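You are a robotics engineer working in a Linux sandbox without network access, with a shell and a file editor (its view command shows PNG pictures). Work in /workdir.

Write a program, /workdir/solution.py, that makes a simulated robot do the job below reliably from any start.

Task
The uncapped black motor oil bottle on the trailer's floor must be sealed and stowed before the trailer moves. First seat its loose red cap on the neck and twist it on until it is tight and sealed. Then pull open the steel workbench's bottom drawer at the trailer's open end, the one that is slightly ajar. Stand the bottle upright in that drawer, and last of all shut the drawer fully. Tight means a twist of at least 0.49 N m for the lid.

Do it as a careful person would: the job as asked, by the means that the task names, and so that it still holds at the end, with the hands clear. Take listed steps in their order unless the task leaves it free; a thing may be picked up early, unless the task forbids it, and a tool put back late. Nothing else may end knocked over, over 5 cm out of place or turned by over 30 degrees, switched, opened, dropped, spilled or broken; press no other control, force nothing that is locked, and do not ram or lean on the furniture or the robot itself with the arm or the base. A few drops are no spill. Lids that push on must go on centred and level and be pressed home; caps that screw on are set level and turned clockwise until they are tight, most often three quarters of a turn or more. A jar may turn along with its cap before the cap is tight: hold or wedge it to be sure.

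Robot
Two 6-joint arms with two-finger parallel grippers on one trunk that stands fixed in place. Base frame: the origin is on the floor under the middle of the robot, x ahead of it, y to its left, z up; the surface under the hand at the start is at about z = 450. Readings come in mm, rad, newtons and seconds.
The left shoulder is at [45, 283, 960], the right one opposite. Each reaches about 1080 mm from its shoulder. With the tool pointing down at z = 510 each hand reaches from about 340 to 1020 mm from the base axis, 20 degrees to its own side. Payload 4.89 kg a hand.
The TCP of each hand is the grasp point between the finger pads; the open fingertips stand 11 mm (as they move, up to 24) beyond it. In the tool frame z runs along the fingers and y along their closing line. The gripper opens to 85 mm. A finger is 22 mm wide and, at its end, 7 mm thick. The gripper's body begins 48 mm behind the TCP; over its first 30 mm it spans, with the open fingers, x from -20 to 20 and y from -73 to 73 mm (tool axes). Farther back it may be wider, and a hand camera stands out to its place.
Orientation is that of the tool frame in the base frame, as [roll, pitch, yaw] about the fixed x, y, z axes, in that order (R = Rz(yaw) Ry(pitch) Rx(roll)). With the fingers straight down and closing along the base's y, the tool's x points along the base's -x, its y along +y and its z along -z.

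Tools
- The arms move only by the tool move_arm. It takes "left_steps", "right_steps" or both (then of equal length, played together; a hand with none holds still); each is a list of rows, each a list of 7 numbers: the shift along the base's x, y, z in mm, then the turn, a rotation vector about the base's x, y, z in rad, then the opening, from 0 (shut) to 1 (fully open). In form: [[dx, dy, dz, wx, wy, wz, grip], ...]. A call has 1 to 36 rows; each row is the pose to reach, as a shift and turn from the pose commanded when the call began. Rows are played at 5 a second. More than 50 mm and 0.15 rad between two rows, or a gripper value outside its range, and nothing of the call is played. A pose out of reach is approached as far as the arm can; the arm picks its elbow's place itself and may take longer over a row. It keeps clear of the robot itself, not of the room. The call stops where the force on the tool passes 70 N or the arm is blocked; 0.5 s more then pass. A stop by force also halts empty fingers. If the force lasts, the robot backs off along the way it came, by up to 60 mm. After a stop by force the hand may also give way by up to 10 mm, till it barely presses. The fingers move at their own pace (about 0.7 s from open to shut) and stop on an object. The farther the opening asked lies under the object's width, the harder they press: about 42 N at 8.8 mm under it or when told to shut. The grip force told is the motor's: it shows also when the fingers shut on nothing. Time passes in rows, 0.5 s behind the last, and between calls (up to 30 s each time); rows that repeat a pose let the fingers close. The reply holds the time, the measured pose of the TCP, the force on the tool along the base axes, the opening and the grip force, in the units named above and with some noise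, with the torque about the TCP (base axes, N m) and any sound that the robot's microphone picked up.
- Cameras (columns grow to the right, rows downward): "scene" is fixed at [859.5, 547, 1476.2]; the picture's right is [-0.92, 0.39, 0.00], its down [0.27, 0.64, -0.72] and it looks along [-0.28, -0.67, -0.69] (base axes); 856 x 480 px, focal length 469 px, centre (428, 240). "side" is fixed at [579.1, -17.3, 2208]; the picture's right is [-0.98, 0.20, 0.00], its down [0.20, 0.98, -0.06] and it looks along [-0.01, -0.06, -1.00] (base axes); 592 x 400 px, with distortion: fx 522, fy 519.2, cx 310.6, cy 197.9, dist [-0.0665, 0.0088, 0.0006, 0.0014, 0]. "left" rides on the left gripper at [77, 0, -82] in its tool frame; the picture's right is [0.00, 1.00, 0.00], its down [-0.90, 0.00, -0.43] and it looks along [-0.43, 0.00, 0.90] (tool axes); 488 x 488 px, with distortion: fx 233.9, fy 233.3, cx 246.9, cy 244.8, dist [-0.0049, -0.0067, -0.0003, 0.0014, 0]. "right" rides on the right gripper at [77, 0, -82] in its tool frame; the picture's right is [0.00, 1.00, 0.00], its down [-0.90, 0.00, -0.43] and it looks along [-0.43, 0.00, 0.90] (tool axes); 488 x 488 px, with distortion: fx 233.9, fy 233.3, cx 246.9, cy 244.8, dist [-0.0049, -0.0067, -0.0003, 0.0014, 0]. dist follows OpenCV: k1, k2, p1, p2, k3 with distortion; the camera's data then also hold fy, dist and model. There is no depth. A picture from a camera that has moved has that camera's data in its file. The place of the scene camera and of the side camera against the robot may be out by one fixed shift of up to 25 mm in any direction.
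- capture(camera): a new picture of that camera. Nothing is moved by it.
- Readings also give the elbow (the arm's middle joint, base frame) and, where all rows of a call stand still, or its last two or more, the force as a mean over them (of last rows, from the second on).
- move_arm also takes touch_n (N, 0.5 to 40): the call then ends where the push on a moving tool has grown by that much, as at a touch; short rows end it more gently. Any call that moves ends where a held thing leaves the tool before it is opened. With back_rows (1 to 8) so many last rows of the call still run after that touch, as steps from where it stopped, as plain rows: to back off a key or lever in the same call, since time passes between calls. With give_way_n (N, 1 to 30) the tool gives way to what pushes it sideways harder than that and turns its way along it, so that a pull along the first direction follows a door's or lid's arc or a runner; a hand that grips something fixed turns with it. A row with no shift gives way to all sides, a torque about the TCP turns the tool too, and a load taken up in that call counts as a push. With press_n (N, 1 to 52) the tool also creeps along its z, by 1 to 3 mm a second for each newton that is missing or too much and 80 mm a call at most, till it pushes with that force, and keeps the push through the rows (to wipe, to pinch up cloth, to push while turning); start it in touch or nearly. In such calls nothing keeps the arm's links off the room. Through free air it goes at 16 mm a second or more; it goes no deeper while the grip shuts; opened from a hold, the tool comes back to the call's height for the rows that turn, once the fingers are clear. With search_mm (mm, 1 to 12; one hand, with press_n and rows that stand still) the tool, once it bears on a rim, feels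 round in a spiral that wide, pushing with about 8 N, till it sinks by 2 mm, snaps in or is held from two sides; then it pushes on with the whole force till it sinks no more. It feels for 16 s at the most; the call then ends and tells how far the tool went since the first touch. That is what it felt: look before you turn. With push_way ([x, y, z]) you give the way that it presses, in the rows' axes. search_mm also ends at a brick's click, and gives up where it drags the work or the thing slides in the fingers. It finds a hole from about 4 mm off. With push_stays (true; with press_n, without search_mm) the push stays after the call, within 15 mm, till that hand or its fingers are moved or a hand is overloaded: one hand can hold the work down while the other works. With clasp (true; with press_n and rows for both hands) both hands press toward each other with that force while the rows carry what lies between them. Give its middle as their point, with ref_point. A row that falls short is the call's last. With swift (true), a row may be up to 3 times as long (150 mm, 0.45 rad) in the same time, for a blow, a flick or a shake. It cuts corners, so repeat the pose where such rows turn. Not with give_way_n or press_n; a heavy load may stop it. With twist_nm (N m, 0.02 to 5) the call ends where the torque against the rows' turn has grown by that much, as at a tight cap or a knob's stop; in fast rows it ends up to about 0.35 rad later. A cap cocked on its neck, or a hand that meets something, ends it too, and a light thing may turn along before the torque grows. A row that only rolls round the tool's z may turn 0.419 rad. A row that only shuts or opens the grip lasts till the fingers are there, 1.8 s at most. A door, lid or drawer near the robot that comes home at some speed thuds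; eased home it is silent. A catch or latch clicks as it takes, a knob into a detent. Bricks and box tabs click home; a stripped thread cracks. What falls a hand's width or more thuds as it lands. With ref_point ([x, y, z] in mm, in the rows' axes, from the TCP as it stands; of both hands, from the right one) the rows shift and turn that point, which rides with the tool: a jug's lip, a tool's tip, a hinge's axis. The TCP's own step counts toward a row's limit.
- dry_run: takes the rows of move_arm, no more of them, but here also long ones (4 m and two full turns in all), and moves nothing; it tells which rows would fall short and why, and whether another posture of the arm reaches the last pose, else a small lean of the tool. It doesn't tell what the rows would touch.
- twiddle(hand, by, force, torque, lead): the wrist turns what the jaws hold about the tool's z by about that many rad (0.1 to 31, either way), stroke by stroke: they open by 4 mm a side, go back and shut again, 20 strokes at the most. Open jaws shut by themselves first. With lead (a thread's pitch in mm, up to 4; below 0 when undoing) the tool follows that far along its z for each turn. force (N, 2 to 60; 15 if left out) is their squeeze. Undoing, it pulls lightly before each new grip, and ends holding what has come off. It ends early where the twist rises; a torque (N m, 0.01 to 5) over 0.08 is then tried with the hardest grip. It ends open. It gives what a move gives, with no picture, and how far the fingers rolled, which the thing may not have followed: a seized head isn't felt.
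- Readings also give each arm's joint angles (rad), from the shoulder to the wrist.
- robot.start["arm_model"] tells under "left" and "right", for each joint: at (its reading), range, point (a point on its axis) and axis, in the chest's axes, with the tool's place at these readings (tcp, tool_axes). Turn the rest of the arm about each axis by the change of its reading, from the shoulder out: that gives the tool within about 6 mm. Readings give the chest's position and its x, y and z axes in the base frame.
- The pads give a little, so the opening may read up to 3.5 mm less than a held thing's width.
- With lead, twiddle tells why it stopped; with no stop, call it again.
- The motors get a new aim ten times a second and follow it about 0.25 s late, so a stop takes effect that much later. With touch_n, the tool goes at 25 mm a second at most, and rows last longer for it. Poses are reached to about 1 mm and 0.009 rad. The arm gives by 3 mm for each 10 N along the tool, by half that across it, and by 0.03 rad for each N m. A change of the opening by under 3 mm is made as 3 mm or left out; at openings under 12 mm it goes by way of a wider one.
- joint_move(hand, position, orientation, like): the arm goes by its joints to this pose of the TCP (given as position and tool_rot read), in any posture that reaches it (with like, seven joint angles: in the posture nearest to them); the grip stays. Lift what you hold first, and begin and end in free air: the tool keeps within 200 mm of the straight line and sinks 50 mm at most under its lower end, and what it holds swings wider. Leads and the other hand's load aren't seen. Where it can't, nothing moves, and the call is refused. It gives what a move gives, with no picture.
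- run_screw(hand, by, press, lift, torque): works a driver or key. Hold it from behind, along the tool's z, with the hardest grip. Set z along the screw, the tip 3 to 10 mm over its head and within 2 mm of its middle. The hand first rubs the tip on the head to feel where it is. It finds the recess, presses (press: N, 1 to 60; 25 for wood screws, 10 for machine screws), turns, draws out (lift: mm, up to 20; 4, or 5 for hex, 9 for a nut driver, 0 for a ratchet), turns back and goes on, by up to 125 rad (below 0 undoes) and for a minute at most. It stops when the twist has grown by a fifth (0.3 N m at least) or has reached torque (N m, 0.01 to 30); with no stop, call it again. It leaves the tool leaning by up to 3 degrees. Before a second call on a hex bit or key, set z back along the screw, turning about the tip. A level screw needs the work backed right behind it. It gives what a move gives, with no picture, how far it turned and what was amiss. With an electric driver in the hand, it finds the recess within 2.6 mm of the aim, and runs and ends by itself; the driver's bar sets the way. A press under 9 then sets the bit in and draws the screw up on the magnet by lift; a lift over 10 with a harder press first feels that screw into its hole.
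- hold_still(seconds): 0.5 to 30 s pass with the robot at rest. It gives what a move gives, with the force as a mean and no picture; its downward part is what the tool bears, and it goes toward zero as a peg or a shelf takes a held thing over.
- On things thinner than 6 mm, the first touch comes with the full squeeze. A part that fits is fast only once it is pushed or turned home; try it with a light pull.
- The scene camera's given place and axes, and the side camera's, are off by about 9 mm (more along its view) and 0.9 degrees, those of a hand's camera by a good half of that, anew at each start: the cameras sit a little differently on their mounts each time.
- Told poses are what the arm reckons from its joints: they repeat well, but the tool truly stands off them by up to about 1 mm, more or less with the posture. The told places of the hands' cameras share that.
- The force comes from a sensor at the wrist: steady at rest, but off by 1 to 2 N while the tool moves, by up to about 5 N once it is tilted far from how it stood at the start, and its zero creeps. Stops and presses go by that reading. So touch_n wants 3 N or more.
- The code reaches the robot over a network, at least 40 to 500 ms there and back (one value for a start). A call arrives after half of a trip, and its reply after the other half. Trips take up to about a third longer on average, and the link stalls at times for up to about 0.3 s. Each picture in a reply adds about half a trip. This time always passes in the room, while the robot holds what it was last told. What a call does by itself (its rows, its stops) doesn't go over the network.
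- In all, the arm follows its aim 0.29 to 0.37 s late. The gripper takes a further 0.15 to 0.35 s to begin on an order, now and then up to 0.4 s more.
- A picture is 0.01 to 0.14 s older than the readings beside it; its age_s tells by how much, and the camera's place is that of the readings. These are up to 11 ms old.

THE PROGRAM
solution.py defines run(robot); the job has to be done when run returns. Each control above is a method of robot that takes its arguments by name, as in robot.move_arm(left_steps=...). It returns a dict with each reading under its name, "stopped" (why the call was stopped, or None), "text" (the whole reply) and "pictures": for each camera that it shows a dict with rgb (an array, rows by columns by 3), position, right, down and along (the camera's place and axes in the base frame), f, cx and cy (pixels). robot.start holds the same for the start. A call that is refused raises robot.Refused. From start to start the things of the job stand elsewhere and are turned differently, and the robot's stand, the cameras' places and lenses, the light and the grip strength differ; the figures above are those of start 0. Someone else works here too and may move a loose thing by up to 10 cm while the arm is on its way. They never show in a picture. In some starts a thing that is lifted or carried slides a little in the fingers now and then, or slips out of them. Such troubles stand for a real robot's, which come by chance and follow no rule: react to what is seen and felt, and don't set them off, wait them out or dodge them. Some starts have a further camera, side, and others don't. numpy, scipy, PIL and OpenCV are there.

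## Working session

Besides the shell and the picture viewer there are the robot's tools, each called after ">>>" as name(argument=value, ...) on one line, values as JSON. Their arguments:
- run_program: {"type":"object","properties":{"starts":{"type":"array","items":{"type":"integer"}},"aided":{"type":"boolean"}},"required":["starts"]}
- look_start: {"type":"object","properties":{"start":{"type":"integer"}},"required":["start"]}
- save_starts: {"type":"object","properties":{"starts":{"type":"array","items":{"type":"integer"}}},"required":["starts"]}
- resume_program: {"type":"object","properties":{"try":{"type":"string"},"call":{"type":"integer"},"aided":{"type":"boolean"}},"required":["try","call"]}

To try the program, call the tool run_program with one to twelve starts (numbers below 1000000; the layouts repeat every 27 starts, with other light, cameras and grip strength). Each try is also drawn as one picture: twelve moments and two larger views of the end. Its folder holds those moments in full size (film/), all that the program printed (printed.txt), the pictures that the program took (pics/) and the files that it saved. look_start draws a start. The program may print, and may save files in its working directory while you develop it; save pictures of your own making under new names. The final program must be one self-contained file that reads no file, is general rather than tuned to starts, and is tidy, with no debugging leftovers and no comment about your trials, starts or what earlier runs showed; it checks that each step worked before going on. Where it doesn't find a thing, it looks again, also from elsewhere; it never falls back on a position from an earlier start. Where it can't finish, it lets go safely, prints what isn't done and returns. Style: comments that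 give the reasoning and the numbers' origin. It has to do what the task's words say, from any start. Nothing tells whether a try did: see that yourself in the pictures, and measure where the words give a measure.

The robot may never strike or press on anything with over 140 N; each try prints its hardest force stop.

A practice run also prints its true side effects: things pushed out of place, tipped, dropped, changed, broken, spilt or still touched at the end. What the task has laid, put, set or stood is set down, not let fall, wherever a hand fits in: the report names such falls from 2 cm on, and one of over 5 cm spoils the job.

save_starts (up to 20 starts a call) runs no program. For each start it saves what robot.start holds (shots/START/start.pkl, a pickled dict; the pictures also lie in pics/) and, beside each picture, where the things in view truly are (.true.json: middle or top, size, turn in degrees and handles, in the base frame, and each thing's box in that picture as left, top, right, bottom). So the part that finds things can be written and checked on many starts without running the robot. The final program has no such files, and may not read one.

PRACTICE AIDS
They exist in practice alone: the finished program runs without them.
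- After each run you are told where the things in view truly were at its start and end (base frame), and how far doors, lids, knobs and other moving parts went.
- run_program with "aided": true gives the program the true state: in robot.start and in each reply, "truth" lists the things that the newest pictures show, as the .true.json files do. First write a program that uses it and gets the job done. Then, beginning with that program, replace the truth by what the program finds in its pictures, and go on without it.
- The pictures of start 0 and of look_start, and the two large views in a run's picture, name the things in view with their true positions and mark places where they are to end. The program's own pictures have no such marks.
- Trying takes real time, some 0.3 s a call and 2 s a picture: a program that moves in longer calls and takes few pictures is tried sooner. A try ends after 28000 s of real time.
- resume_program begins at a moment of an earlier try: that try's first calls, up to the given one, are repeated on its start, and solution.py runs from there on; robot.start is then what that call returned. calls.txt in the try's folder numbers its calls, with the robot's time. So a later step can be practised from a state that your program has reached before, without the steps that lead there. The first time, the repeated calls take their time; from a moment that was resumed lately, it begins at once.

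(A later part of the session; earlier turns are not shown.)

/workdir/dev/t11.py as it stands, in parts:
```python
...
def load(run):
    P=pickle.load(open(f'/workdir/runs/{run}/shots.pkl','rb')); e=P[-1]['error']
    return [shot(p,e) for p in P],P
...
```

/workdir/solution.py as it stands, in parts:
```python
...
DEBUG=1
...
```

```bash
cd /workdir/runs; grep -B4 -A9 "left the tool" 018_start26/log.txt | cut -c1-330; python3 - <<'E'
import pickle
P=pickle.load(open('018_start26/shots.pkl','rb'))
for i in range(24,36): print(i,P[i]['call'],[(t['name'][:5],t['centre'],t['tilt'],t['yaw']) for t in P[i]['truth'] if t['name'] in('lid','motor oil bottle')],P[i]['left_pose'][0],P[i]['left_opening'])
E
```

```text
140 t=261.2 attempt>stow_bottle>take_bottle>grasp>set_opening left n=3 {} p=[588.9, 79.8, 675.0] F=[-0.2, -0.2, 1.4] T=[0.07, 0.05, 0.01] o=39.1 q6=2.176  
141 t=263.1 attempt>stow_bottle>take_bottle>carry>move left n=5 {} p=[589.0, 79.9, 690.4] F=[0.1, 0.0, -7.4] T=[0.06, 0.07, -0.04] o=39.1 q6=2.176  
142 t=264.3 attempt>stow_bottle>take_bottle>rest left n=0 {'seconds': 0.5} p=[589.1, 79.9, 690.3] F=[0.3, 0.2, -7.5] T=[0.05, 0.11, -0.04] o=39.1 q6=2.176  
   # weight 8.8
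143 t=265.9 attempt>stow_bottle>carry>move left n=22 {} p=[588.3, 79.5, 767.3] F=[0.1, -0.1, 0.6] T=[0.02, 0.04, -0.04] o=0.0 q6=2.18 stopped in row 5 (left hand): the held thing left the tool; the commanded pose is now the measured one 
   shot 29
146 t=268.6 attempt>let_go>set_opening left n=3 {} p=[588.4, 79.5, 767.4] F=[0.2, -0.2, 0.8] T=[0.04, 0.06, -0.03] o=60.9 q6=2.178  
147 t=270.5 attempt>let_go>move left n=5 {} p=[588.4, 79.6, 949.9] F=[0.3, 0.1, 0.9] T=[-0.01, 0.07, -0.04] o=60.9 q6=2.178  
148 t=271.6 attempt>stow_bottle>look_into_drawer>move left n=1 {} p=[588.4, 79.7, 970.8] F=[0.0, 0.1, 0.7] T=[-0.02, 0.03, -0.01] o=60.9 q6=2.178  
149 t=273.5 attempt>stow_bottle>look_into_drawer>set_opening left n=3 {} p=[588.5, 79.7, 971.0] F=[-0.1, 0.0, 0.7] T=[-0.01, 0.01, 0.0] o=85.3 q6=2.178  
150 t=276.3 attempt>stow_bottle>look_into_drawer>shot_from>move left n=5 {} p=[609.2, -115.8, 971.5] F=[0.1, 0.6, 1.1] T=[-0.04, 0.03, -0.02] o=85.3 q6=2.087  
   shot 30
152 t=278.2 attempt>stow_bottle>look_into_drawer>shot_from>move left n=4 {} p=[689.6, -206.6, 971.3] F=[-0.3, 0.4, 1.3] T=[-0.01, -0.02, 0.02] o=85.3 q6=2.143  
   shot 31
24 114 [('motor', [591.0, 75.0, 561.0], 0, -135.0), ('lid', [591.0, 75.0, 666.0], 0, 40.0)] [ 600.1 -170.   809.1] 84.7
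25 128 [('motor', [591.0, 75.0, 561.0], 0, -135.0), ('lid', [591.0, 75.0, 666.0], 0, 40.0)] [ 608.9 -116.4  971.1] 85.3
26 130 [('motor', [591.0, 75.0, 561.0], 0, -135.0), ('lid', [591.0, 75.0, 666.0], 0, 40.0)] [ 688.9 -206.9  971. ] 85.3
27 132 [('motor', [591.0, 75.0, 561.0], 0, -135.0), ('lid', [591.0, 75.0, 666.0], 0, 40.0)] [ 539.  -206.2  971.5] 85.3
28 135 [('motor', [591.0, 75.0, 561.0], 0, -135.0), ('lid', [591.0, 75.0, 666.0], 0, 40.0)] [590.1  74.1 747.8] 85.3
29 145 [('motor', [577.0, 68.0, 561.0], 0, -136.0), ('lid', [577.0, 68.0, 666.0], 0, 39.0)] [588.3  79.5 767.3] 0.0
30 151 [('motor', [577.0, 68.0, 561.0], 0, -136.0), ('lid', [577.0, 68.0, 666.0], 0, 39.0)] [ 609.2 -115.8  971.5] 85.3
31 153 [('motor', [577.0, 68.0, 561.0], 0, -136.0), ('lid', [577.0, 68.0, 666.0], 0, 39.0)] [ 689.6 -206.6  971.3] 85.3
32 155 [('motor', [577.0, 68.0, 561.0], 0, -136.0), ('lid', [577.0, 68.0, 666.0], 0, 39.0)] [ 539.  -206.9  971.7] 85.3
33 158 [('motor', [577.0, 68.0, 561.0], 0, -136.0), ('lid', [577.0, 68.0, 666.0], 0, 39.0)] [589.8  73.1 748.1] 85.3
34 160 [('motor', [577.0, 68.0, 561.0], 0, -136.0), ('lid', [577.0, 68.0, 666.0], 0, 39.0)] [576.6  68.  747.9] 85.3
35 169 [('motor', [576.0, 68.0, 998.0], 0, -136.0), ('lid', [576.0, 67.0, 1102.0], 0, 39.0)] [ 574.    72.5 1111.6] 39.1
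```

```bash
cd /workdir/dev; cat > final.sh <<'E'
#!/bin/bash
cd /workdir/dev; cat p1_base.py p2_vision.py p3_drawer.py p4_job.py | grep -v "if DEBUG" > ../solution.py; python3 -m py_compile ../solution.py && echo built final; grep -c DEBUG ../solution.py; wc -l ../solution.py
E
chmod +x final.sh; ./final.sh
```

```text
built final
0
1078 ../solution.py
```

>>> run_program(starts=[101,102,103,104,105,106,107,108,109,110,111,112])

```text
start 101: the program ran to its end; ended at 343 s after 180 calls; force stops 0; side effects: none; picture: runs/019_start101/film.png
truly, at the start (base frame, mm): motor oil bottle middle [381.0, -46.0, 561.0], turned 94.0 degrees; steel workbench near bottom drawer middle [713.0, -532.0, 696.0], slid to 40.0 (shut 0.0, open 320.0); tie-down strap middle [375.0, -479.0, 975.0]
truly, at the end (base frame, mm): steel workbench near bottom drawer middle [713.0, -572.0, 696.0], slid to 0.0 (shut 0.0, open 320.0); tie-down strap middle [375.0, -479.0, 975.0]
truly, parts that move: steel workbench near bottom drawer slides from 0 (shut) to 320 (open) mm: 40 at the start, -0 to 319.8 on the way, 0 at the end; steel workbench near fourth drawer slides from 0 (shut) to 320 (open) mm: 0 at the start, 0 to 0 on the way, 0 at the end; steel workbench near third drawer slides from 0 (shut) to 320 (open) mm: 0 at the start, 0 to 0 on the way, 0 at the end; steel workbench near second drawer slides from 0 (shut) to 320 (open) mm: 0 at the start, 0 to 0 on the way, 0 at the end; steel workbench near top drawer slides from 0 (shut) to 320 (open) mm: 0 at the start, 0 to 0 on the way, 0 at the end
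The cap is tight: 0.72 N m.
The drawer is open: 320 mm.
The bottle stands in the drawer.
The drawer is shut: flush within 0.3 mm.
The job is done.

start 102: the program ran to its end; ended at 346 s after 185 calls; force stops 0; side effects: none; picture: runs/019_start102/film.png
truly, at the start (base frame, mm): motor oil bottle middle [570.0, -43.0, 561.0], turned 145.0 degrees; steel workbench near bottom drawer middle [713.0, -532.0, 696.0], slid to 40.0 (shut 0.0, open 320.0); steel workbench near bottom drawer inside top [713.0, -595.0, 610.0], turned -180.0 degrees; tie-down strap middle [375.0, -479.0, 975.0]; hitch ball middle [499.0, -446.0, 664.0], turned -160.0 degrees
truly, at the end (base frame, mm): motor oil bottle middle [553.0, -624.0, 721.0], turned -139.0 degrees; steel workbench near bottom drawer middle [713.0, -572.0, 696.0], slid to 0.0 (shut 0.0, open 320.0); tie-down strap middle [375.0, -479.0, 975.0]
truly, parts that move: steel workbench near bottom drawer slides from 0 (shut) to 320 (open) mm: 40 at the start, -0 to 319.8 on the way, 0 at the end; steel workbench near fourth drawer slides from 0 (shut) to 320 (open) mm: 0 at the start, 0 to 0 on the way, 0 at the end; steel workbench near third drawer slides from 0 (shut) to 320 (open) mm: 0 at the start, 0 to 0 on the way, 0 at the end; steel workbench near second drawer slides from 0 (shut) to 320 (open) mm: 0 at the start, 0 to 0 on the way, 0 at the end; steel workbench near top drawer slides from 0 (shut) to 320 (open) mm: 0 at the start, 0 to 0 on the way, 0 at the end
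The cap is tight: 0.79 N m.
The drawer is open: 319 mm.
The bottle stands in the drawer.
The drawer is shut: flush within 0.9 mm.
The job is done.

start 103: the program ran to its end; ended at 388 s after 184 calls; force stops 0; side effects: none; picture: runs/019_start103/film.png
truly, at the start (base frame, mm): motor oil bottle middle [468.0, -73.0, 561.0], turned 80.0 degrees; steel workbench near bottom drawer middle [713.0, -532.0, 696.0], slid to 40.0 (shut 0.0, open 320.0); steel workbench near bottom drawer inside top [713.0, -595.0, 610.0], turned -180.0 degrees; tie-down strap middle [375.0, -479.0, 975.0]
truly, at the end (base frame, mm): motor oil bottle middle [553.0, -623.0, 721.0], turned 45.0 degrees; steel workbench near bottom drawer middle [713.0, -572.0, 696.0], slid to 0.0 (shut 0.0, open 320.0); tie-down strap middle [375.0, -479.0, 975.0]
truly, parts that move: steel workbench near bottom drawer slides from 0 (shut) to 320 (open) mm: 40 at the start, 0 to 319.8 on the way, 0 at the end; steel workbench near fourth drawer slides from 0 (shut) to 320 (open) mm: 0 at the start, 0 to 0 on the way, 0 at the end; steel workbench near third drawer slides from 0 (shut) to 320 (open) mm: 0 at the start, 0 to 0 on the way, 0 at the end; steel workbench near second drawer slides from 0 (shut) to 320 (open) mm: 0 at the start, 0 to 0 on the way, 0 at the end; steel workbench near top drawer slides from 0 (shut) to 320 (open) mm: 0 at the start, 0 to 0 on the way, 0 at the end
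The cap is tight: 0.76 N m.
The drawer is open: 319 mm.
The bottle stands in the drawer.
The drawer is shut: flush within 0.7 mm.
The job is done.

start 104: the program ran to its end; ended at 373 s after 177 calls; force stops 0; side effects: none; picture: runs/019_start104/film.png
truly, at the start (base frame, mm): motor oil bottle middle [661.0, 26.0, 561.0], turned -103.0 degrees; steel workbench near bottom drawer middle [713.0, -532.0, 696.0], slid to 40.0 (shut 0.0, open 320.0); tie-down strap middle [375.0, -479.0, 975.0]
truly, at the end (base frame, mm): steel workbench near bottom drawer middle [713.0, -572.0, 696.0], slid to 0.0 (shut 0.0, open 320.0); tie-down strap middle [375.0, -479.0, 975.0]
truly, parts that move: steel workbench near bottom drawer slides from 0 (shut) to 320 (open) mm: 40 at the start, -0 to 319.8 on the way, 0 at the end; steel workbench near fourth drawer slides from 0 (shut) to 320 (open) mm: 0 at the start, 0 to 0 on the way, 0 at the end; steel workbench near third drawer slides from 0 (shut) to 320 (open) mm: 0 at the start, 0 to 0 on the way, 0 at the end; steel workbench near second drawer slides from 0 (shut) to 320 (open) mm: 0 at the start, 0 to 0 on the way, 0 at the end; steel workbench near top drawer slides from 0 (shut) to 320 (open) mm: 0 at the start, 0 to 0 on the way, 0 at the end
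The cap is tight: 0.76 N m.
The drawer is open: 320 mm.
The bottle stands in the drawer.
The drawer is shut: flush within 1.2 mm.
The job is done.

start 105: the program ran to its end; ended at 386 s after 200 calls; force stops 0; side effects: none; picture: runs/019_start105/film.png
truly, at the start (base frame, mm): motor oil bottle middle [515.0, 125.0, 561.0], turned -83.0 degrees; steel workbench near bottom drawer middle [713.0, -532.0, 696.0], slid to 40.0 (shut 0.0, open 320.0); tie-down strap middle [375.0, -479.0, 975.0]
truly, at the end (base frame, mm): steel workbench near bottom drawer middle [713.0, -572.0, 696.0], slid to 0.0 (shut 0.0, open 320.0); tie-down strap middle [375.0, -479.0, 975.0]
truly, parts that move: steel workbench near bottom drawer slides from 0 (shut) to 320 (open) mm: 40 at the start, 0 to 319.8 on the way, 0 at the end; steel workbench near fourth drawer slides from 0 (shut) to 320 (open) mm: 0 at the start, 0 to 0 on the way, 0 at the end; steel workbench near third drawer slides from 0 (shut) to 320 (open) mm: 0 at the start, 0 to 0 on the way, 0 at the end; steel workbench near second drawer slides from 0 (shut) to 320 (open) mm: 0 at the start, 0 to 0 on the way, 0 at the end
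Trouble: the left hand was stopped in row 33 (left hand): the held thing left the tool; the commanded pose is now the measured one.
The cap is tight: 0.70 N m.
The drawer is open: 320 mm.
The bottle stands in the drawer.
The drawer is shut: flush within 0.4 mm.
The job is done.

start 106: the program ran to its end; ended at 401 s after 202 calls; force stops 0; side effects: none; picture: runs/019_start106/film.png
truly, at the start (base frame, mm): motor oil bottle middle [650.0, 190.0, 561.0], turned 56.0 degrees; steel workbench near bottom drawer middle [713.0, -532.0, 696.0], slid to 40.0 (shut 0.0, open 320.0); tie-down strap middle [375.0, -479.0, 975.0]
truly, at the end (base frame, mm): motor oil bottle middle [563.0, -616.0, 721.0], turned 46.0 degrees; steel workbench near bottom drawer middle [713.0, -572.0, 696.0], slid to 0.0 (shut 0.0, open 320.0); tie-down strap middle [375.0, -479.0, 975.0]
truly, parts that move: steel workbench near bottom drawer slides from 0 (shut) to 320 (open) mm: 40 at the start, -0 to 319.8 on the way, 0 at the end; steel workbench near fourth drawer slides from 0 (shut) to 320 (open) mm: 0 at the start, 0 to 0 on the way, 0 at the end; steel workbench near third drawer slides from 0 (shut) to 320 (open) mm: 0 at the start, 0 to 0 on the way, 0 at the end; steel workbench near second drawer slides from 0 (shut) to 320 (open) mm: 0 at the start, 0 to 0 on the way, 0 at the end; steel workbench near top drawer slides from 0 (shut) to 320 (open) mm: 0 at the start, 0 to 0 on the way, 0 at the end
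Trouble: the left hand was stopped in row 9 (left hand): the held thing left the tool; the commanded pose is now the measured one.
The cap is tight: 0.70 N m.
The drawer is open: 319 mm.
The bottle stands in the drawer.
The drawer is shut: flush within 1.2 mm.
The job is done.

start 107: the program ran to its end; ended at 374 s after 177 calls; force stops 0; side effects: none; picture: runs/019_start107/film.png
truly, at the start (base frame, mm): motor oil bottle middle [703.0, 133.0, 561.0], turned 132.0 degrees; steel workbench near bottom drawer middle [713.0, -532.0, 696.0], slid to 40.0 (shut 0.0, open 320.0); steel workbench near bottom drawer inside top [713.0, -595.0, 610.0], turned -180.0 degrees; tie-down strap middle [375.0, -479.0, 975.0]
truly, at the end (base frame, mm): motor oil bottle middle [554.0, -564.0, 721.0], turned -136.0 degrees; steel workbench near bottom drawer middle [713.0, -572.0, 696.0], slid to 0.0 (shut 0.0, open 320.0); tie-down strap middle [375.0, -479.0, 975.0]
truly, parts that move: steel workbench near bottom drawer slides from 0 (shut) to 320 (open) mm: 40 at the start, 0 to 319.8 on the way, 0 at the end; generator starter handle slides from 0 (shut) to 280 (open) mm: -0 at the start, -0 to -0 on the way, -0 at the end; steel workbench near fourth drawer slides from 0 (shut) to 320 (open) mm: 0 at the start, 0 to 0 on the way, 0 at the end; steel workbench near third drawer slides from 0 (shut) to 320 (open) mm: 0 at the start, 0 to 0 on the way, 0 at the end; steel workbench near second drawer slides from 0 (shut) to 320 (open) mm: 0 at the start, 0 to 0 on the way, 0 at the end; steel workbench near top drawer slides from 0 (shut) to 320 (open) mm: 0 at the start, 0 to 0 on the way, 0 at the end
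The cap is tight: 0.73 N m.
The drawer is open: 319 mm.
The bottle stands in the drawer.
The drawer is shut: flush within 0.9 mm.
The job is done.

start 108: the program ran to its end; ended at 351 s after 190 calls; force stops 0; side effects: none; picture: runs/019_start108/film.png
truly, at the start (base frame, mm): motor oil bottle middle [631.0, 198.0, 561.0], turned -43.0 degrees; steel workbench near bottom drawer middle [713.0, -532.0, 696.0], slid to 40.0 (shut 0.0, open 320.0); steel workbench near bottom drawer inside top [713.0, -595.0, 610.0], turned -180.0 degrees; tie-down strap middle [375.0, -479.0, 975.0]
truly, at the end (base frame, mm): motor oil bottle middle [553.0, -623.0, 721.0], turned 46.0 degrees; steel workbench near bottom drawer middle [713.0, -572.0, 696.0], slid to 0.0 (shut 0.0, open 320.0); tie-down strap middle [375.0, -479.0, 975.0]
truly, parts that move: steel workbench near bottom drawer slides from 0 (shut) to 320 (open) mm: 40 at the start, 0 to 319.8 on the way, 0 at the end; steel workbench near fourth drawer slides from 0 (shut) to 320 (open) mm: 0 at the start, 0 to 0 on the way, 0 at the end; steel workbench near third drawer slides from 0 (shut) to 320 (open) mm: 0 at the start, 0 to 0 on the way, 0 at the end; steel workbench near second drawer slides from 0 (shut) to 320 (open) mm: 0 at the start, 0 to 0 on the way, 0 at the end; steel workbench near top drawer slides from 0 (shut) to 320 (open) mm: 0 at the start, 0 to 0 on the way, 0 at the end
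The cap is tight: 0.72 N m.
The drawer is open: 319 mm.
The bottle stands in the drawer.
The drawer is shut: flush within 1.1 mm.
The job is done.

start 109: the program ran to its end; ended at 361 s after 178 calls; force stops 0; side effects: none; picture: runs/019_start109/film.png
truly, at the start (base frame, mm): motor oil bottle middle [438.0, 90.0, 561.0], turned 103.0 degrees; steel workbench near bottom drawer middle [713.0, -532.0, 696.0], slid to 40.0 (shut 0.0, open 320.0); tie-down strap middle [375.0, -479.0, 975.0]
truly, at the end (base frame, mm): motor oil bottle middle [563.0, -553.0, 721.0], turned -136.0 degrees; steel workbench near bottom drawer middle [713.0, -572.0, 696.0], slid to 0.0 (shut 0.0, open 320.0); tie-down strap middle [375.0, -479.0, 975.0]
truly, parts that move: steel workbench near bottom drawer slides from 0 (shut) to 320 (open) mm: 40 at the start, 0 to 319.8 on the way, 0 at the end; steel workbench near fourth drawer slides from 0 (shut) to 320 (open) mm: 0 at the start, 0 to 0 on the way, 0 at the end; steel workbench near third drawer slides from 0 (shut) to 320 (open) mm: 0 at the start, 0 to 0 on the way, 0 at the end; steel workbench near second drawer slides from 0 (shut) to 320 (open) mm: 0 at the start, 0 to 0 on the way, 0 at the end; steel workbench near top drawer slides from 0 (shut) to 320 (open) mm: 0 at the start, 0 to 0 on the way, 0 at the end
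The cap is tight: 0.70 N m.
The drawer is open: 319 mm.
The bottle stands in the drawer.
The drawer is shut: flush within 1.2 mm.
The job is done.

start 110: the program ran to its end; ended at 383 s after 174 calls; force stops 0; side effects: none; picture: runs/019_start110/film.png
truly, at the start (base frame, mm): motor oil bottle middle [636.0, 101.0, 561.0], turned -79.0 degrees; steel workbench near bottom drawer middle [713.0, -532.0, 696.0], slid to 40.0 (shut 0.0, open 320.0); tie-down strap middle [375.0, -479.0, 975.0]
truly, at the end (base frame, mm): steel workbench near bottom drawer middle [713.0, -572.0, 696.0], slid to 0.0 (shut 0.0, open 320.0); tie-down strap middle [375.0, -479.0, 975.0]
truly, parts that move: steel workbench near bottom drawer slides from 0 (shut) to 320 (open) mm: 40 at the start, -0 to 319.8 on the way, 0 at the end; steel workbench near fourth drawer slides from 0 (shut) to 320 (open) mm: 0 at the start, 0 to 0 on the way, 0 at the end; steel workbench near third drawer slides from 0 (shut) to 320 (open) mm: 0 at the start, 0 to 0 on the way, 0 at the end; steel workbench near second drawer slides from 0 (shut) to 320 (open) mm: 0 at the start, 0 to 0 on the way, 0 at the end; steel workbench near top drawer slides from 0 (shut) to 320 (open) mm: 0 at the start, 0 to 0 on the way, 0 at the end
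The cap is tight: 0.71 N m.
The drawer is open: 319 mm.
The bottle stands in the drawer.
The drawer is shut: flush within 0.9 mm.
The job is done.

start 111: the program ran to its end; ended at 366 s after 183 calls; force stops 0; side effects: none; picture: runs/019_start111/film.png
truly, at the start (base frame, mm): motor oil bottle middle [708.0, 229.0, 561.0], turned -180.0 degrees; steel workbench near bottom drawer middle [713.0, -532.0, 696.0], slid to 40.0 (shut 0.0, open 320.0); steel workbench near bottom drawer inside top [713.0, -595.0, 610.0], turned -180.0 degrees; tie-down strap middle [375.0, -479.0, 975.0]
truly, at the end (base frame, mm): motor oil bottle middle [554.0, -613.0, 721.0], turned -135.0 degrees; steel workbench near bottom drawer middle [713.0, -572.0, 696.0], slid to 0.0 (shut 0.0, open 320.0); tie-down strap middle [375.0, -479.0, 975.0]
truly, parts that move: steel workbench near bottom drawer slides from 0 (shut) to 320 (open) mm: 40 at the start, 0 to 319.8 on the way, 0 at the end; generator starter handle slides from 0 (shut) to 280 (open) mm: -0 at the start, -0 to -0 on the way, -0 at the end; steel workbench near fourth drawer slides from 0 (shut) to 320 (open) mm: 0 at the start, 0 to 0 on the way, 0 at the end; steel workbench near third drawer slides from 0 (shut) to 320 (open) mm: 0 at the start, 0 to 0 on the way, 0 at the end; steel workbench near second drawer slides from 0 (shut) to 320 (open) mm: 0 at the start, 0 to 0 on the way, 0 at the end; steel workbench near top drawer slides from 0 (shut) to 320 (open) mm: 0 at the start, 0 to 0 on the way, 0 at the end
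The cap is tight: 0.72 N m.
The drawer is open: 320 mm.
The bottle stands in the drawer.
The drawer is shut: flush within 0.4 mm.
The job is done.

start 112: the program ran to its end; ended at 314 s after 175 calls; force stops 0; side effects: none; picture: runs/019_start112/film.png
truly, at the start (base frame, mm): motor oil bottle middle [620.0, 77.0, 561.0], turned -85.0 degrees; steel workbench near bottom drawer middle [713.0, -532.0, 696.0], slid to 40.0 (shut 0.0, open 320.0); tie-down strap middle [375.0, -479.0, 975.0]
truly, at the end (base frame, mm): steel workbench near bottom drawer middle [713.0, -572.0, 696.0], slid to 0.0 (shut 0.0, open 320.0); tie-down strap middle [375.0, -479.0, 975.0]
truly, parts that move: steel workbench near bottom drawer slides from 0 (shut) to 320 (open) mm: 40 at the start, 0 to 319.8 on the way, 0 at the end; steel workbench near fourth drawer slides from 0 (shut) to 320 (open) mm: 0 at the start, 0 to 0 on the way, 0 at the end; steel workbench near third drawer slides from 0 (shut) to 320 (open) mm: 0 at the start, 0 to 0 on the way, 0 at the end; steel workbench near second drawer slides from 0 (shut) to 320 (open) mm: 0 at the start, 0 to 0 on the way, 0 at the end
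The cap is tight: 0.73 N m.
The drawer is open: 319 mm.
The bottle stands in the drawer.
The drawer is shut: flush within 0.5 mm.
The job is done.
```

```bash
cd /workdir && ls && ls runs | tail -15 && wc -l solution.py dev/*.py && cat runs/019_start105/printed.txt && cat runs/019_start106/printed.txt && ls runs/019_start105
```

```text
__pycache__
dev
pics
runs
shots
solution.py
start0
summ.py
018_start13
018_start2
018_start26
019_start101
019_start102
019_start103
019_start104
019_start105
019_start106
019_start107
019_start108
019_start109
019_start110
019_start111
019_start112
  1078 solution.py
    42 dev/base.py
    60 dev/cal.py
    21 dev/e1.py
    26 dev/e2.py
    21 dev/e3.py
    31 dev/e4.py
    12 dev/e5.py
    77 dev/fit0.py
    57 dev/kin.py
    10 dev/mont.py
   155 dev/p1_base.py
   300 dev/p2_vision.py
    54 dev/p3_drawer.py
   585 dev/p4_job.py
    35 dev/shim.py
    14 dev/st.py
    15 dev/st2.py
    14 dev/t1.py
    14 dev/t10.py
    17 dev/t11.py
     8 dev/t12.py
    14 dev/t13.py
    11 dev/t14.py
     7 dev/t15.py
     7 dev/t2.py
    26 dev/t3.py
     9 dev/t4.py
    16 dev/t5.py
    17 dev/t6.py
    17 dev/t7.py
    10 dev/t8.py
    15 dev/t9.py
    28 dev/vis0.py
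  2823 total
Trouble: the left hand was stopped in row 33 (left hand): the held thing left the tool; the commanded pose is now the measured one.
The cap is tight: 0.70 N m.
The drawer is open: 320 mm.
The bottle stands in the drawer.
The drawer is shut: flush within 0.4 mm.
The job is done.
Trouble: the left hand was stopped in row 9 (left hand): the held thing left the tool; the commanded pose is now the measured one.
The cap is tight: 0.70 N m.
The drawer is open: 319 mm.
The bottle stands in the drawer.
The drawer is shut: flush within 1.2 mm.
The job is done.
calls.txt
film
film.png
pics
printed.txt
solution.py
```

```bash
cd /workdir && sed -n 1,420p solution.py
```

```text
"""Cap the motor oil bottle, stand it in the workbench's ajar drawer and shut the drawer.

The left hand does the work, and its camera does all the looking: it comes close, and its
mounting error can be worked out from the floor. The right hand holds the bottle against
the twist. Lengths are in mm, places in the base frame. The sizes of the bottle, the cap
and the drawer were measured on the things themselves; where they stand is always looked up.
"""
import itertools

import cv2
import numpy as np
from scipy.ndimage import gaussian_filter1d, map_coordinates, maximum_filter
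from scipy.optimize import least_squares
from scipy.spatial.transform import Rotation

FLOOR = 450.0                                     # the trailer's floor, as the task gives it
FLOOR_X, FLOOR_Y = (290, 950), (-330, 480)        # its open part within the hands' reach

BOTTLE_HEIGHT, BOTTLE_RADIUS = 223.0, 60.0        # the radius is that of its footprint
BOTTLE_THICKNESS, NECK_WIDTH = 56.0, 33.5         # as the gripper reads them
BOTTLE_WEIGHT = 8.7                               # N
CAP_HEIGHT, CAP_RADIUS, CAP_WIDTH = 22.0, 19.2, 39.0
CAP_OVERLAP = 15.0                                # a seated cap covers this much of the neck

BAR_LENGTH, BAR_DEPTH, BAR_HEIGHT = 475.0, 18.0, 10.0    # the drawer's handle
DRAWER_RIM, DRAWER_FLOOR = 20.0, -225.0           # above the handle's middle
DRAWER_SIDE, DRAWER_FRONT = -12.0, -38.0          # inner walls, from the handle's near end
DRAWER_TRAVEL = 320.0

TIGHT = 0.49                                      # N m, from the task
FULL_OPENING = 85.0
TIP = 24.0                                        # half-shut fingertips, beyond the TCP


class Trouble(Exception):
    """A step did not turn out as it should."""


def heading(degrees):
    """The level unit vector that points this far counter-clockwise of the base's x."""
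    return np.array([np.cos(np.radians(degrees)), np.sin(np.radians(degrees)), 0.0])


def at_height(place, z):
    return np.array([place[0], place[1], z], float)


def apart(a, b):
    """The distance between two places, seen from above."""
    return float(np.hypot(a[0] - b[0], a[1] - b[1]))


def apart_from_line(place, start, end):
    """The distance of a place from the stretch between start and end, seen from above."""
    way = end[:2] - start[:2]
    share = np.clip((place[:2] - start[:2]) @ way / max(way @ way, 1e-6), 0, 1)
    return apart(place, start[:2] + share * way)


# ------------------------------------------------------------------------------- the hands

FINGERS_DOWN = Rotation.from_matrix(np.diag([-1.0, 1.0, -1.0]))


def attitude(yaw, lean=0.0, toward=0.0):
    """Fingers down, turned by yaw, then tipped by lean to point toward a heading (degrees).

    Kept as (tip about x, tip about y, yaw) in rad. The yaw does not wrap, so blending two
    attitudes never sends the wrist the wrong way round into its stop. At yaw 0 the fingers
    close along y and the camera is on the robot's side of the hand.
    """
    return np.radians([*(lean * heading(toward - 90)[:2]), yaw])


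def rotation(att):
    return Rotation.from_rotvec([att[0], att[1], 0]) * Rotation.from_rotvec([0, 0, att[2]]) * FINGERS_DOWN


class Hand:
    """One arm, moved to absolute poses, with its newest readings."""

    def __init__(self, robot, side):
        self.robot, self.side = robot, side
        self.att, self.grip = np.zeros(3), 1.0
        self._read(robot.start)

    def _read(self, reply):
        self.place, self.force, self.torque, self.joints = (
            np.array(reply[f"{self.side}_{name}"], float)
            for name in ("position", "ft_force", "ft_torque", "joint angles"))
        self.opening, self.stopped = reply[f"{self.side}_opening"], reply["stopped"]
        self.clicked = "click" in reply["text"]
        turned = Rotation.from_euler("xyz", reply[f"{self.side}_tool_rot"])
        self.axes = turned.as_matrix()
        fingers = self.axes[:, 2]
        tip = np.cross([0, 0, -1], fingers)
        tip *= np.arccos(np.clip(-fingers[2], -1, 1)) / max(np.linalg.norm(tip), 1e-9)
        yaw = (Rotation.from_rotvec(-tip) * turned * FINGERS_DOWN.inv()).as_rotvec()[2]
        self.att = np.array([tip[0], tip[1], self.att[2] + (yaw - self.att[2] + np.pi) % (2 * np.pi) - np.pi])

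    def play(self, rows, **options):
        """Play rows of shift and turn; True if they ran to their end."""
        steps = [[*map(float, row), self.grip] for row in rows]
        self._read(self.robot.move_arm(**{f"{self.side}_steps": steps}, **options))
        return not self.stopped

    def _go(self, place, att, step, turn, **options):
        # Rows start from the measured pose, which makes up for the sag under a load. A call
        # has 36 rows at most, and is kept under a half turn so that the yaw can be followed.
        while True:
            shift = np.zeros(3) if place is None else place - self.place
            swing = np.zeros(3) if att is None else att - self.att
            angle = np.linalg.norm(swing[:2]) + abs(swing[2])
            count = int(np.ceil(max(np.linalg.norm(shift) / step, angle / turn, 1)))
            shares = np.arange(1, min(count, 36 if angle < 3 else int(2.4 / turn), 36) + 1) / count
            aim, back = self.place + shift * shares[-1], rotation(self.att).inv()
            goal = rotation(self.att + swing * shares[-1])
            rows = [[*(shift * s), *(rotation(self.att + swing * s) * back).as_rotvec()] for s in shares]
            if not self.play(rows, **options):
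                return False
            if np.linalg.norm(self.place - aim) > 15 or (goal * rotation(self.att).inv()).magnitude() > 0.1:
                raise Trouble(f"the {self.side} hand can't reach {aim.round()}")
            if shares[-1] == 1:
                return True

    def move(self, place=None, att=None, step=40.0, turn=0.14):
        """Go straight to a pose, by step mm and turn rad a row at most."""
        if not self._go(place, att, step, turn):
            raise Trouble(f"the {self.side} hand was {self.stopped}")

    def settle(self, place, att=None):
        """Go to a pose exactly: one move ends up to 1 mm off, but the readings are good to 0.1."""
        for _ in range(4):
            self.move(place, att)
            if apart(self.place, place) < 0.35:
                break

    def feel(self, place, force, step=5.0):
        """Go toward a place; True if a touch of that many N ended the move."""
        return not self._go(place, None, step, 0.14, touch_n=force)

    def set_opening(self, width):
        """Open or shut the fingers where the hand stands; 0 squeezes as hard as they can."""
        self.grip = min(width / FULL_OPENING, 1.0)
        self.play([np.zeros(6)] * 3)

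    def rest(self, seconds=0.5):
        """Stand still, for a steady reading of the force."""
        self._read(self.robot.hold_still(seconds=seconds))

    def holds(self, width):
        """Whether the fingers stand on something that wide (the pads give up to 3.5 mm)."""
        return abs(self.opening - width) < 4


# ---------------------------------------------------------------------------------- seeing

class Shot:
    """One picture of the left hand's camera, with the means to measure in it."""

    def __init__(self, picture, hand, error):
        u, _, v = np.linalg.svd(np.c_[picture["right"], picture["down"], picture["along"]])
        self.told_place, self.told_axes = np.array(picture["position"], float), u @ v
        self.focal = np.array([picture["f"], picture.get("fy", picture["f"])])
        self.centre = np.array([picture["cx"], picture["cy"]])
        self.dist = picture.get("dist", np.zeros(5))
        self.tcp, self.tool, self.opening = hand.place, hand.axes, hand.opening
        self.correct(error)

        self.rgb = cv2.GaussianBlur(picture["rgb"].astype(np.float32), (0, 0), 0.8)
        r, g, b = self.rgb.transpose(2, 0, 1)
        self.size = np.array(r.shape[::-1])
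        self.bright = np.log(r + g + b + 10)
        # Wood has its green midway between its red and blue, however orange it is; the cap hasn't.
        self.red = (r + b - 2 * g) / (r + g + b + 20)
        # Wood stays warm even in shadow, the black bottle doesn't. The scale runs from 0 on
        # the floor to 1 on the black gripper body at the picture's foot, so that exposure
        # and colour cast drop out.
        warmth, seen = self.sample(r - b, grid(FLOOR_X, FLOOR_Y, FLOOR, 20))
        wood, black = np.median(warmth[seen]) if seen.any() else 0, np.median((r - b)[-12:])
        self.black = (wood - (r - b)) / max(wood - black, 5)

    def correct(self, error):
        """Apply the mounting error: a shift and a turn in the camera's own axes."""
        self.place = self.told_place + self.told_axes @ error[:3]
        self.axes = self.told_axes @ Rotation.from_rotvec(error[3:]).as_matrix()

    def project(self, points):
        local = (points - self.place) @ self.axes
        x, y = (local[..., k] / np.maximum(local[..., 2], 1) for k in (0, 1))
        k1, k2, p1, p2, k3 = self.dist
        rr = np.minimum(x * x + y * y, 3)          # 3 lies beyond the picture's corners
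        gain = 1 + rr * (k1 + rr * (k2 + rr * k3))
        bent = np.stack([x * gain + 2 * p1 * x * y + p2 * (rr + 2 * x * x),
                         y * gain + 2 * p2 * x * y + p1 * (rr + 2 * y * y)], -1)
        return bent * self.focal + self.centre

    def sees(self, points, pixels):
        """Which points lie in the picture and not behind the hand's own fingers or body."""
        seen = ((points - self.place) @ self.axes[:, 2] > 1) & ((pixels > 4) & (pixels < self.size - 5)).all(-1)
        eye, rays = (self.place - self.tcp) @ self.tool, (points - self.place) @ self.tool
        tips = np.interp(self.opening, [40, FULL_OPENING], [TIP, 11]) + 5
        for x in (-14, 0, 14):                     # the fingers' two flanks and their middle
            length = (x - eye[0]) / np.minimum(rays[..., 0], -1e-6)
            y, z = eye[1] + length * rays[..., 1], eye[2] + length * rays[..., 2]
            seen &= (z > tips) | ((abs(y) < self.opening / 2 - 4) & (z > -25))
        return seen

    def sample(self, image, points):
        """An image's values at points in space, and which of them are seen."""
        pixels = self.project(points)
        values = map_coordinates(image, [pixels[..., 1], pixels[..., 0]], order=1, mode="nearest")
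        return values, self.sees(points, pixels)


def grid(xs, ys, z, cell):
    """Points on a level plane, in rows of equal y."""
    x, y = np.meshgrid(np.arange(*xs, cell, dtype=float), np.arange(*ys, cell, dtype=float))
    return np.stack([x, y, np.full_like(x, z)], -1)


def floor_matches(first, second, points, reach):
    """Where patches of one floor map lie in another: (place, other place, weighting) each."""
    (a, a_seen), (b, b_seen) = first, second
    half, cell = 20, points[0, 1, 0] - points[0, 0, 0]
    wide = half + reach
    for row, col in itertools.product(range(wide, a.shape[0] - wide, half), range(wide, a.shape[1] - wide, half)):
        patch = np.s_[row - half:row + half + 1, col - half:col + half + 1]
        window = np.s_[row - wide:row + wide + 1, col - wide:col + wide + 1]
        if not (a_seen[patch].all() and b_seen[window].all()):
            continue
        likeness = cv2.matchTemplate(b[window], a[patch], cv2.TM_CCOEFF_NORMED)
        _, top, _, (u, v) = cv2.minMaxLoc(likeness)
        if top < 0.6 or not (0 < u < 2 * reach and 0 < v < 2 * reach):
            continue
        n = likeness[v - 1:v + 2, u - 1:u + 2].astype(float)
        slope = np.array([n[1, 2] - n[1, 0], n[2, 1] - n[0, 1]]) / 2
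        skew = (n[2, 2] + n[0, 0] - n[0, 2] - n[2, 0]) / 4
        bend = -np.array([[n[1, 2] + n[1, 0] - 2 * top, skew], [skew, n[2, 1] + n[0, 1] - 2 * top]])
        if np.linalg.eigvalsh(bend)[0] > 0.002:
            # The peak's shape tells in which direction the match is sure: across a seam, not along it.
            shift = (np.array([u, v]) - reach + np.linalg.solve(bend, slope)) * cell
            yield points[row, col], points[row, col] + [*shift, 0], np.linalg.cholesky(bend / np.trace(bend))


def mounting_error(shots):
    """The camera's mounting error that makes the floor's grain agree between the shots."""
    points = grid(FLOOR_X, FLOOR_Y, FLOOR, 2)
    spread = np.array([10, 10, 10, 0.02, 0.02, 0.02])     # about twice what the task states

    def grain(shot):
        values, seen = shot.sample(shot.bright, points)
        weight = seen.astype(np.float32)
        fine, broad = (cv2.GaussianBlur(values * weight, (0, 0), s) / (cv2.GaussianBlur(weight, (0, 0), s) + 1e-6)
                       for s in (1.2, 6))
        return (fine - broad) * weight, seen

    def on_floor(shot, rays):
        rays = rays @ shot.axes.T
        return (shot.place + rays * (FLOOR - shot.place[2]) / rays[:, 2:])[:, :2]

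    def misfit(error, pairs):
        for shot in shots:
            shot.correct(error)
        gaps = [np.einsum("nk,nkl->nl", on_floor(a, a_rays) - on_floor(b, b_rays), weights).ravel()
                for a, a_rays, b, b_rays, weights in pairs]
        return np.concatenate(gaps + [error / spread])

    error = np.zeros(6)
    for reach, loss in ((14, "soft_l1"), (4, "cauchy")):   # cells of 2 mm: a wide search, then a fine one
        pairs = []
        for (a, a_map), (b, b_map) in itertools.combinations([(shot, grain(shot)) for shot in shots], 2):
            matches = list(floor_matches(a_map, b_map, points, reach))
            if matches:
                here, there, weights = map(np.array, zip(*matches))
                pairs.append((a, (here - a.place) @ a.axes, b, (there - b.place) @ b.axes, weights))
        if sum(len(pair[-1]) for pair in pairs) < 60:      # ten matches for each unknown
            raise Trouble("the floor shows too little grain to set the camera right")
        error = least_squares(misfit, error, args=(pairs,), loss=loss, f_scale=0.6, x_scale=spread).x
        misfit(error, [])
    return error


def ring(a, b, z, squareness=2.0):
    """A level superellipse with the half axes a and b."""
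    angle = np.linspace(0, 2 * np.pi, 48, endpoint=False)
    c, s = np.cos(angle), np.sin(angle)
    radius = (abs(c) ** squareness + abs(s) ** squareness) ** (-1 / squareness)
    return np.c_[a * radius * c, b * radius * s, np.full(48, z)]


# Each shape is a list of convex parts, given by points on them.
BODY = np.vstack([ring(55, 25.5, 0, 4), ring(58, 28.5, 5, 4), ring(58, 28.5, 146, 4),
                  ring(55.9, 26.8, 155, 4), ring(26, 21.3, 189, 2.3)])
CAP = np.vstack([ring(CAP_RADIUS, CAP_RADIUS, 0), ring(CAP_RADIUS, CAP_RADIUS, CAP_HEIGHT - 1.5),
                 ring(CAP_RADIUS - 1.5, CAP_RADIUS - 1.5, CAP_HEIGHT)])
BOTTLE = [BODY, np.vstack([ring(16.5, 16.5, 185), ring(16.5, 16.5, 212)])]
BAR = np.array([[x, y * BAR_DEPTH / 2, z * BAR_HEIGHT / 2]
                for x in np.linspace(0, BAR_LENGTH, 20) for y in (-1, 1) for z in (-1, 1)])


def posed(points, pose):
    """Points of a shape that stands at pose: x, y, z and its turn about the vertical in rad."""
    return Rotation.from_rotvec([0, 0, pose[3]]).apply(points) + pose[:3]


def outline(shot, parts, pose):
    """A shape's outline, every 2.5 px: its points on the shape and the outward normals."""
    pixels = [shot.project(posed(part, pose)).astype(np.float32) for part in parts]
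    hulls = [cv2.convexHull(p, returnPoints=False).ravel() for p in pixels]
    points, normals = [], []
    for k, (part, hull) in enumerate(zip(parts, hulls)):
        ends = np.roll(hull, -1)
        sides = pixels[k][ends] - pixels[k][hull]
        lengths = np.hypot(*sides.T)
        starts = np.cumsum(lengths) - lengths
        along = np.linspace(0, lengths.sum(), int(min(lengths.sum() / 2.5, 1000)), endpoint=False)
        side = np.searchsorted(starts, along, "right") - 1
        share = ((along - starts[side]) / lengths[side])[:, None]
        rim = part[hull[side]] * (1 - share) + part[ends[side]] * share
        rim_pixels = shot.project(posed(rim, pose))
        keep = np.ones(len(rim), bool)
        for other in set(range(len(parts))) - {k}:
            keep &= [cv2.pointPolygonTest(pixels[other][hulls[other]], tuple(p), True) < -1 for p in rim_pixels]
        points.append(rim[keep])
        normals.append((sides[side][:, ::-1] * [1, -1] / lengths[side, None])[keep])
    return np.concatenate(points), np.concatenate(normals)


def falling_edges(image, pixels, normals, reach):
    """Where an image falls most steeply along each normal, within reach px, and by how much a px."""
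    steps = np.arange(-reach - 3, reach + 3.01, 0.5)
    line = pixels[:, None] + steps[:, None] * normals[:, None]
    profile = map_coordinates(image, [line[..., 1], line[..., 0]], order=1, mode="nearest")
    fall = -2 * gaussian_filter1d(profile, 1.5, axis=1, order=1)
    best, row = fall[:, 6:-6].argmax(1) + 6, np.arange(len(pixels))
    a, b, c = (fall[row, best + k] for k in (-1, 0, 1))
    offset = steps[best] + 0.25 * np.clip((a - c) / np.minimum(a - 2 * b + c, -1e-9), -2, 2)
    return pixels + offset[:, None] * normals, b


def fit(shots, parts, pose, feature, free, reaches=(6, 3, 2), least=0.6, hidden=None):
    """Move a shape till its outline lies on the edges of a feature that is high on it.

    free lists the entries of the pose that may change. A shot counts if it shows the share
    least of the outline; hidden(shot, points) tells what something else covers. Returns the
    pose and the support: the share of the seen outline that has an edge under it.
    """
    pose, free = np.array(pose, float), list(free)
    firm = {"black": 0.1, "red": 0.03, "bright": 0.08}[feature]     # a clear edge's fall a px

    def misfit(values, edges):
        pose[free] = values
        return np.concatenate([((shot.project(posed(points, pose)) - found) * normals).sum(1) * weight
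                               for shot, points, normals, found, weight in edges])

    for reach in reaches:
        edges = []
        for shot in shots:
            points, normals = outline(shot, parts, pose)
            places = posed(points, pose)
            pixels = shot.project(places)
            seen = shot.sees(places, pixels)
            if hidden:
                seen &= ~hidden(shot, places)
            if seen.sum() >= max(10, least * len(seen)):
                found, fall = falling_edges(getattr(shot, feature), pixels[seen], normals[seen], reach)
                edges.append((shot, points[seen], normals[seen], found, np.clip(fall / firm, 0, 1)))
        if not edges:
            return pose, 0.0
        best = least_squares(misfit, pose[free], args=(edges,), loss="cauchy", f_scale=reach / 4,
                             x_scale=np.array([1, 1, 1, 0.02])[free], max_nfev=12)
        pose[free] = best.x
    weights = np.concatenate([edge[-1] for edge in edges])
    return pose, float(np.mean((weights > 0.4) & (abs(best.fun) < weights)))


class Plan:
    """A feature of some shots, laid on level planes over the floor and seen from above."""

    def __init__(self, shots, feature, heights, cell):
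        self.cell, self.layers = cell, len(heights)
        self.total = self.weight = 0
        for shot, z in itertools.product(shots, heights):
            values, seen = shot.sample(getattr(shot, feature), grid(FLOOR_X, FLOOR_Y, FLOOR + z, cell))
            self.total, self.weight = self.total + np.clip(values, 0, 1) * seen, self.weight + seen.astype(np.float32)

    def mean(self, inside):
        """The mean over a figure, given as inside(x, y), laid on each place; NaN where unseen."""
        steps = np.arange(-(130 // self.cell), 130 // self.cell + 1) * self.cell
        kernel = inside(*np.meshgrid(steps, steps)).astype(np.float32)
        total, weight = (cv2.filter2D(m, -1, kernel, borderType=cv2.BORDER_CONSTANT) for m in (self.total, self.weight))
        return np.where(weight > 0.4 * kernel.sum() * self.layers, total / np.maximum(weight, 1), np.nan)

    def peaks(self, score, count):
        """The highest peaks of a map, best first: their place on the floor and their cell."""
        score = np.nan_to_num(score, nan=-1)
        cells = np.argwhere(score == maximum_filter(score, 60 // self.cell))
        cells = cells[np.argsort(-score[tuple(cells.T)])[:count]]
        return [([FLOOR_X[0] + col * self.cell, FLOOR_Y[0] + row * self.cell, FLOOR], (row, col)) for row, col in cells]


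def on_open_floor(place):
    return FLOOR_X[0] < place[0] < FLOOR_X[1] and FLOOR_Y[0] < place[1] < FLOOR_Y[1]


def between(inner, outer):
    return lambda x, y: (np.hypot(x, y) >= inner) & (np.hypot(x, y) < outer)


def spot_cap(shots, rim=FLOOR):
    """The pose of the cap with its lower rim at that height, or None: a lone red disc."""
    plan = Plan(shots, "red", [rim - FLOOR + CAP_HEIGHT - 4], 3)
    contrast = plan.mean(between(0, 14)) - plan.mean(between(33, 45))
    (place, cell), = plan.peaks(contrast, 1)
    if not contrast[cell] > 0.08:
        return None
    pose, support = fit(shots, [CAP], [*place[:2], rim, 0], "red", (0, 1), (14, 8, 4, 2))
    return pose if support > 0.3 else None
```

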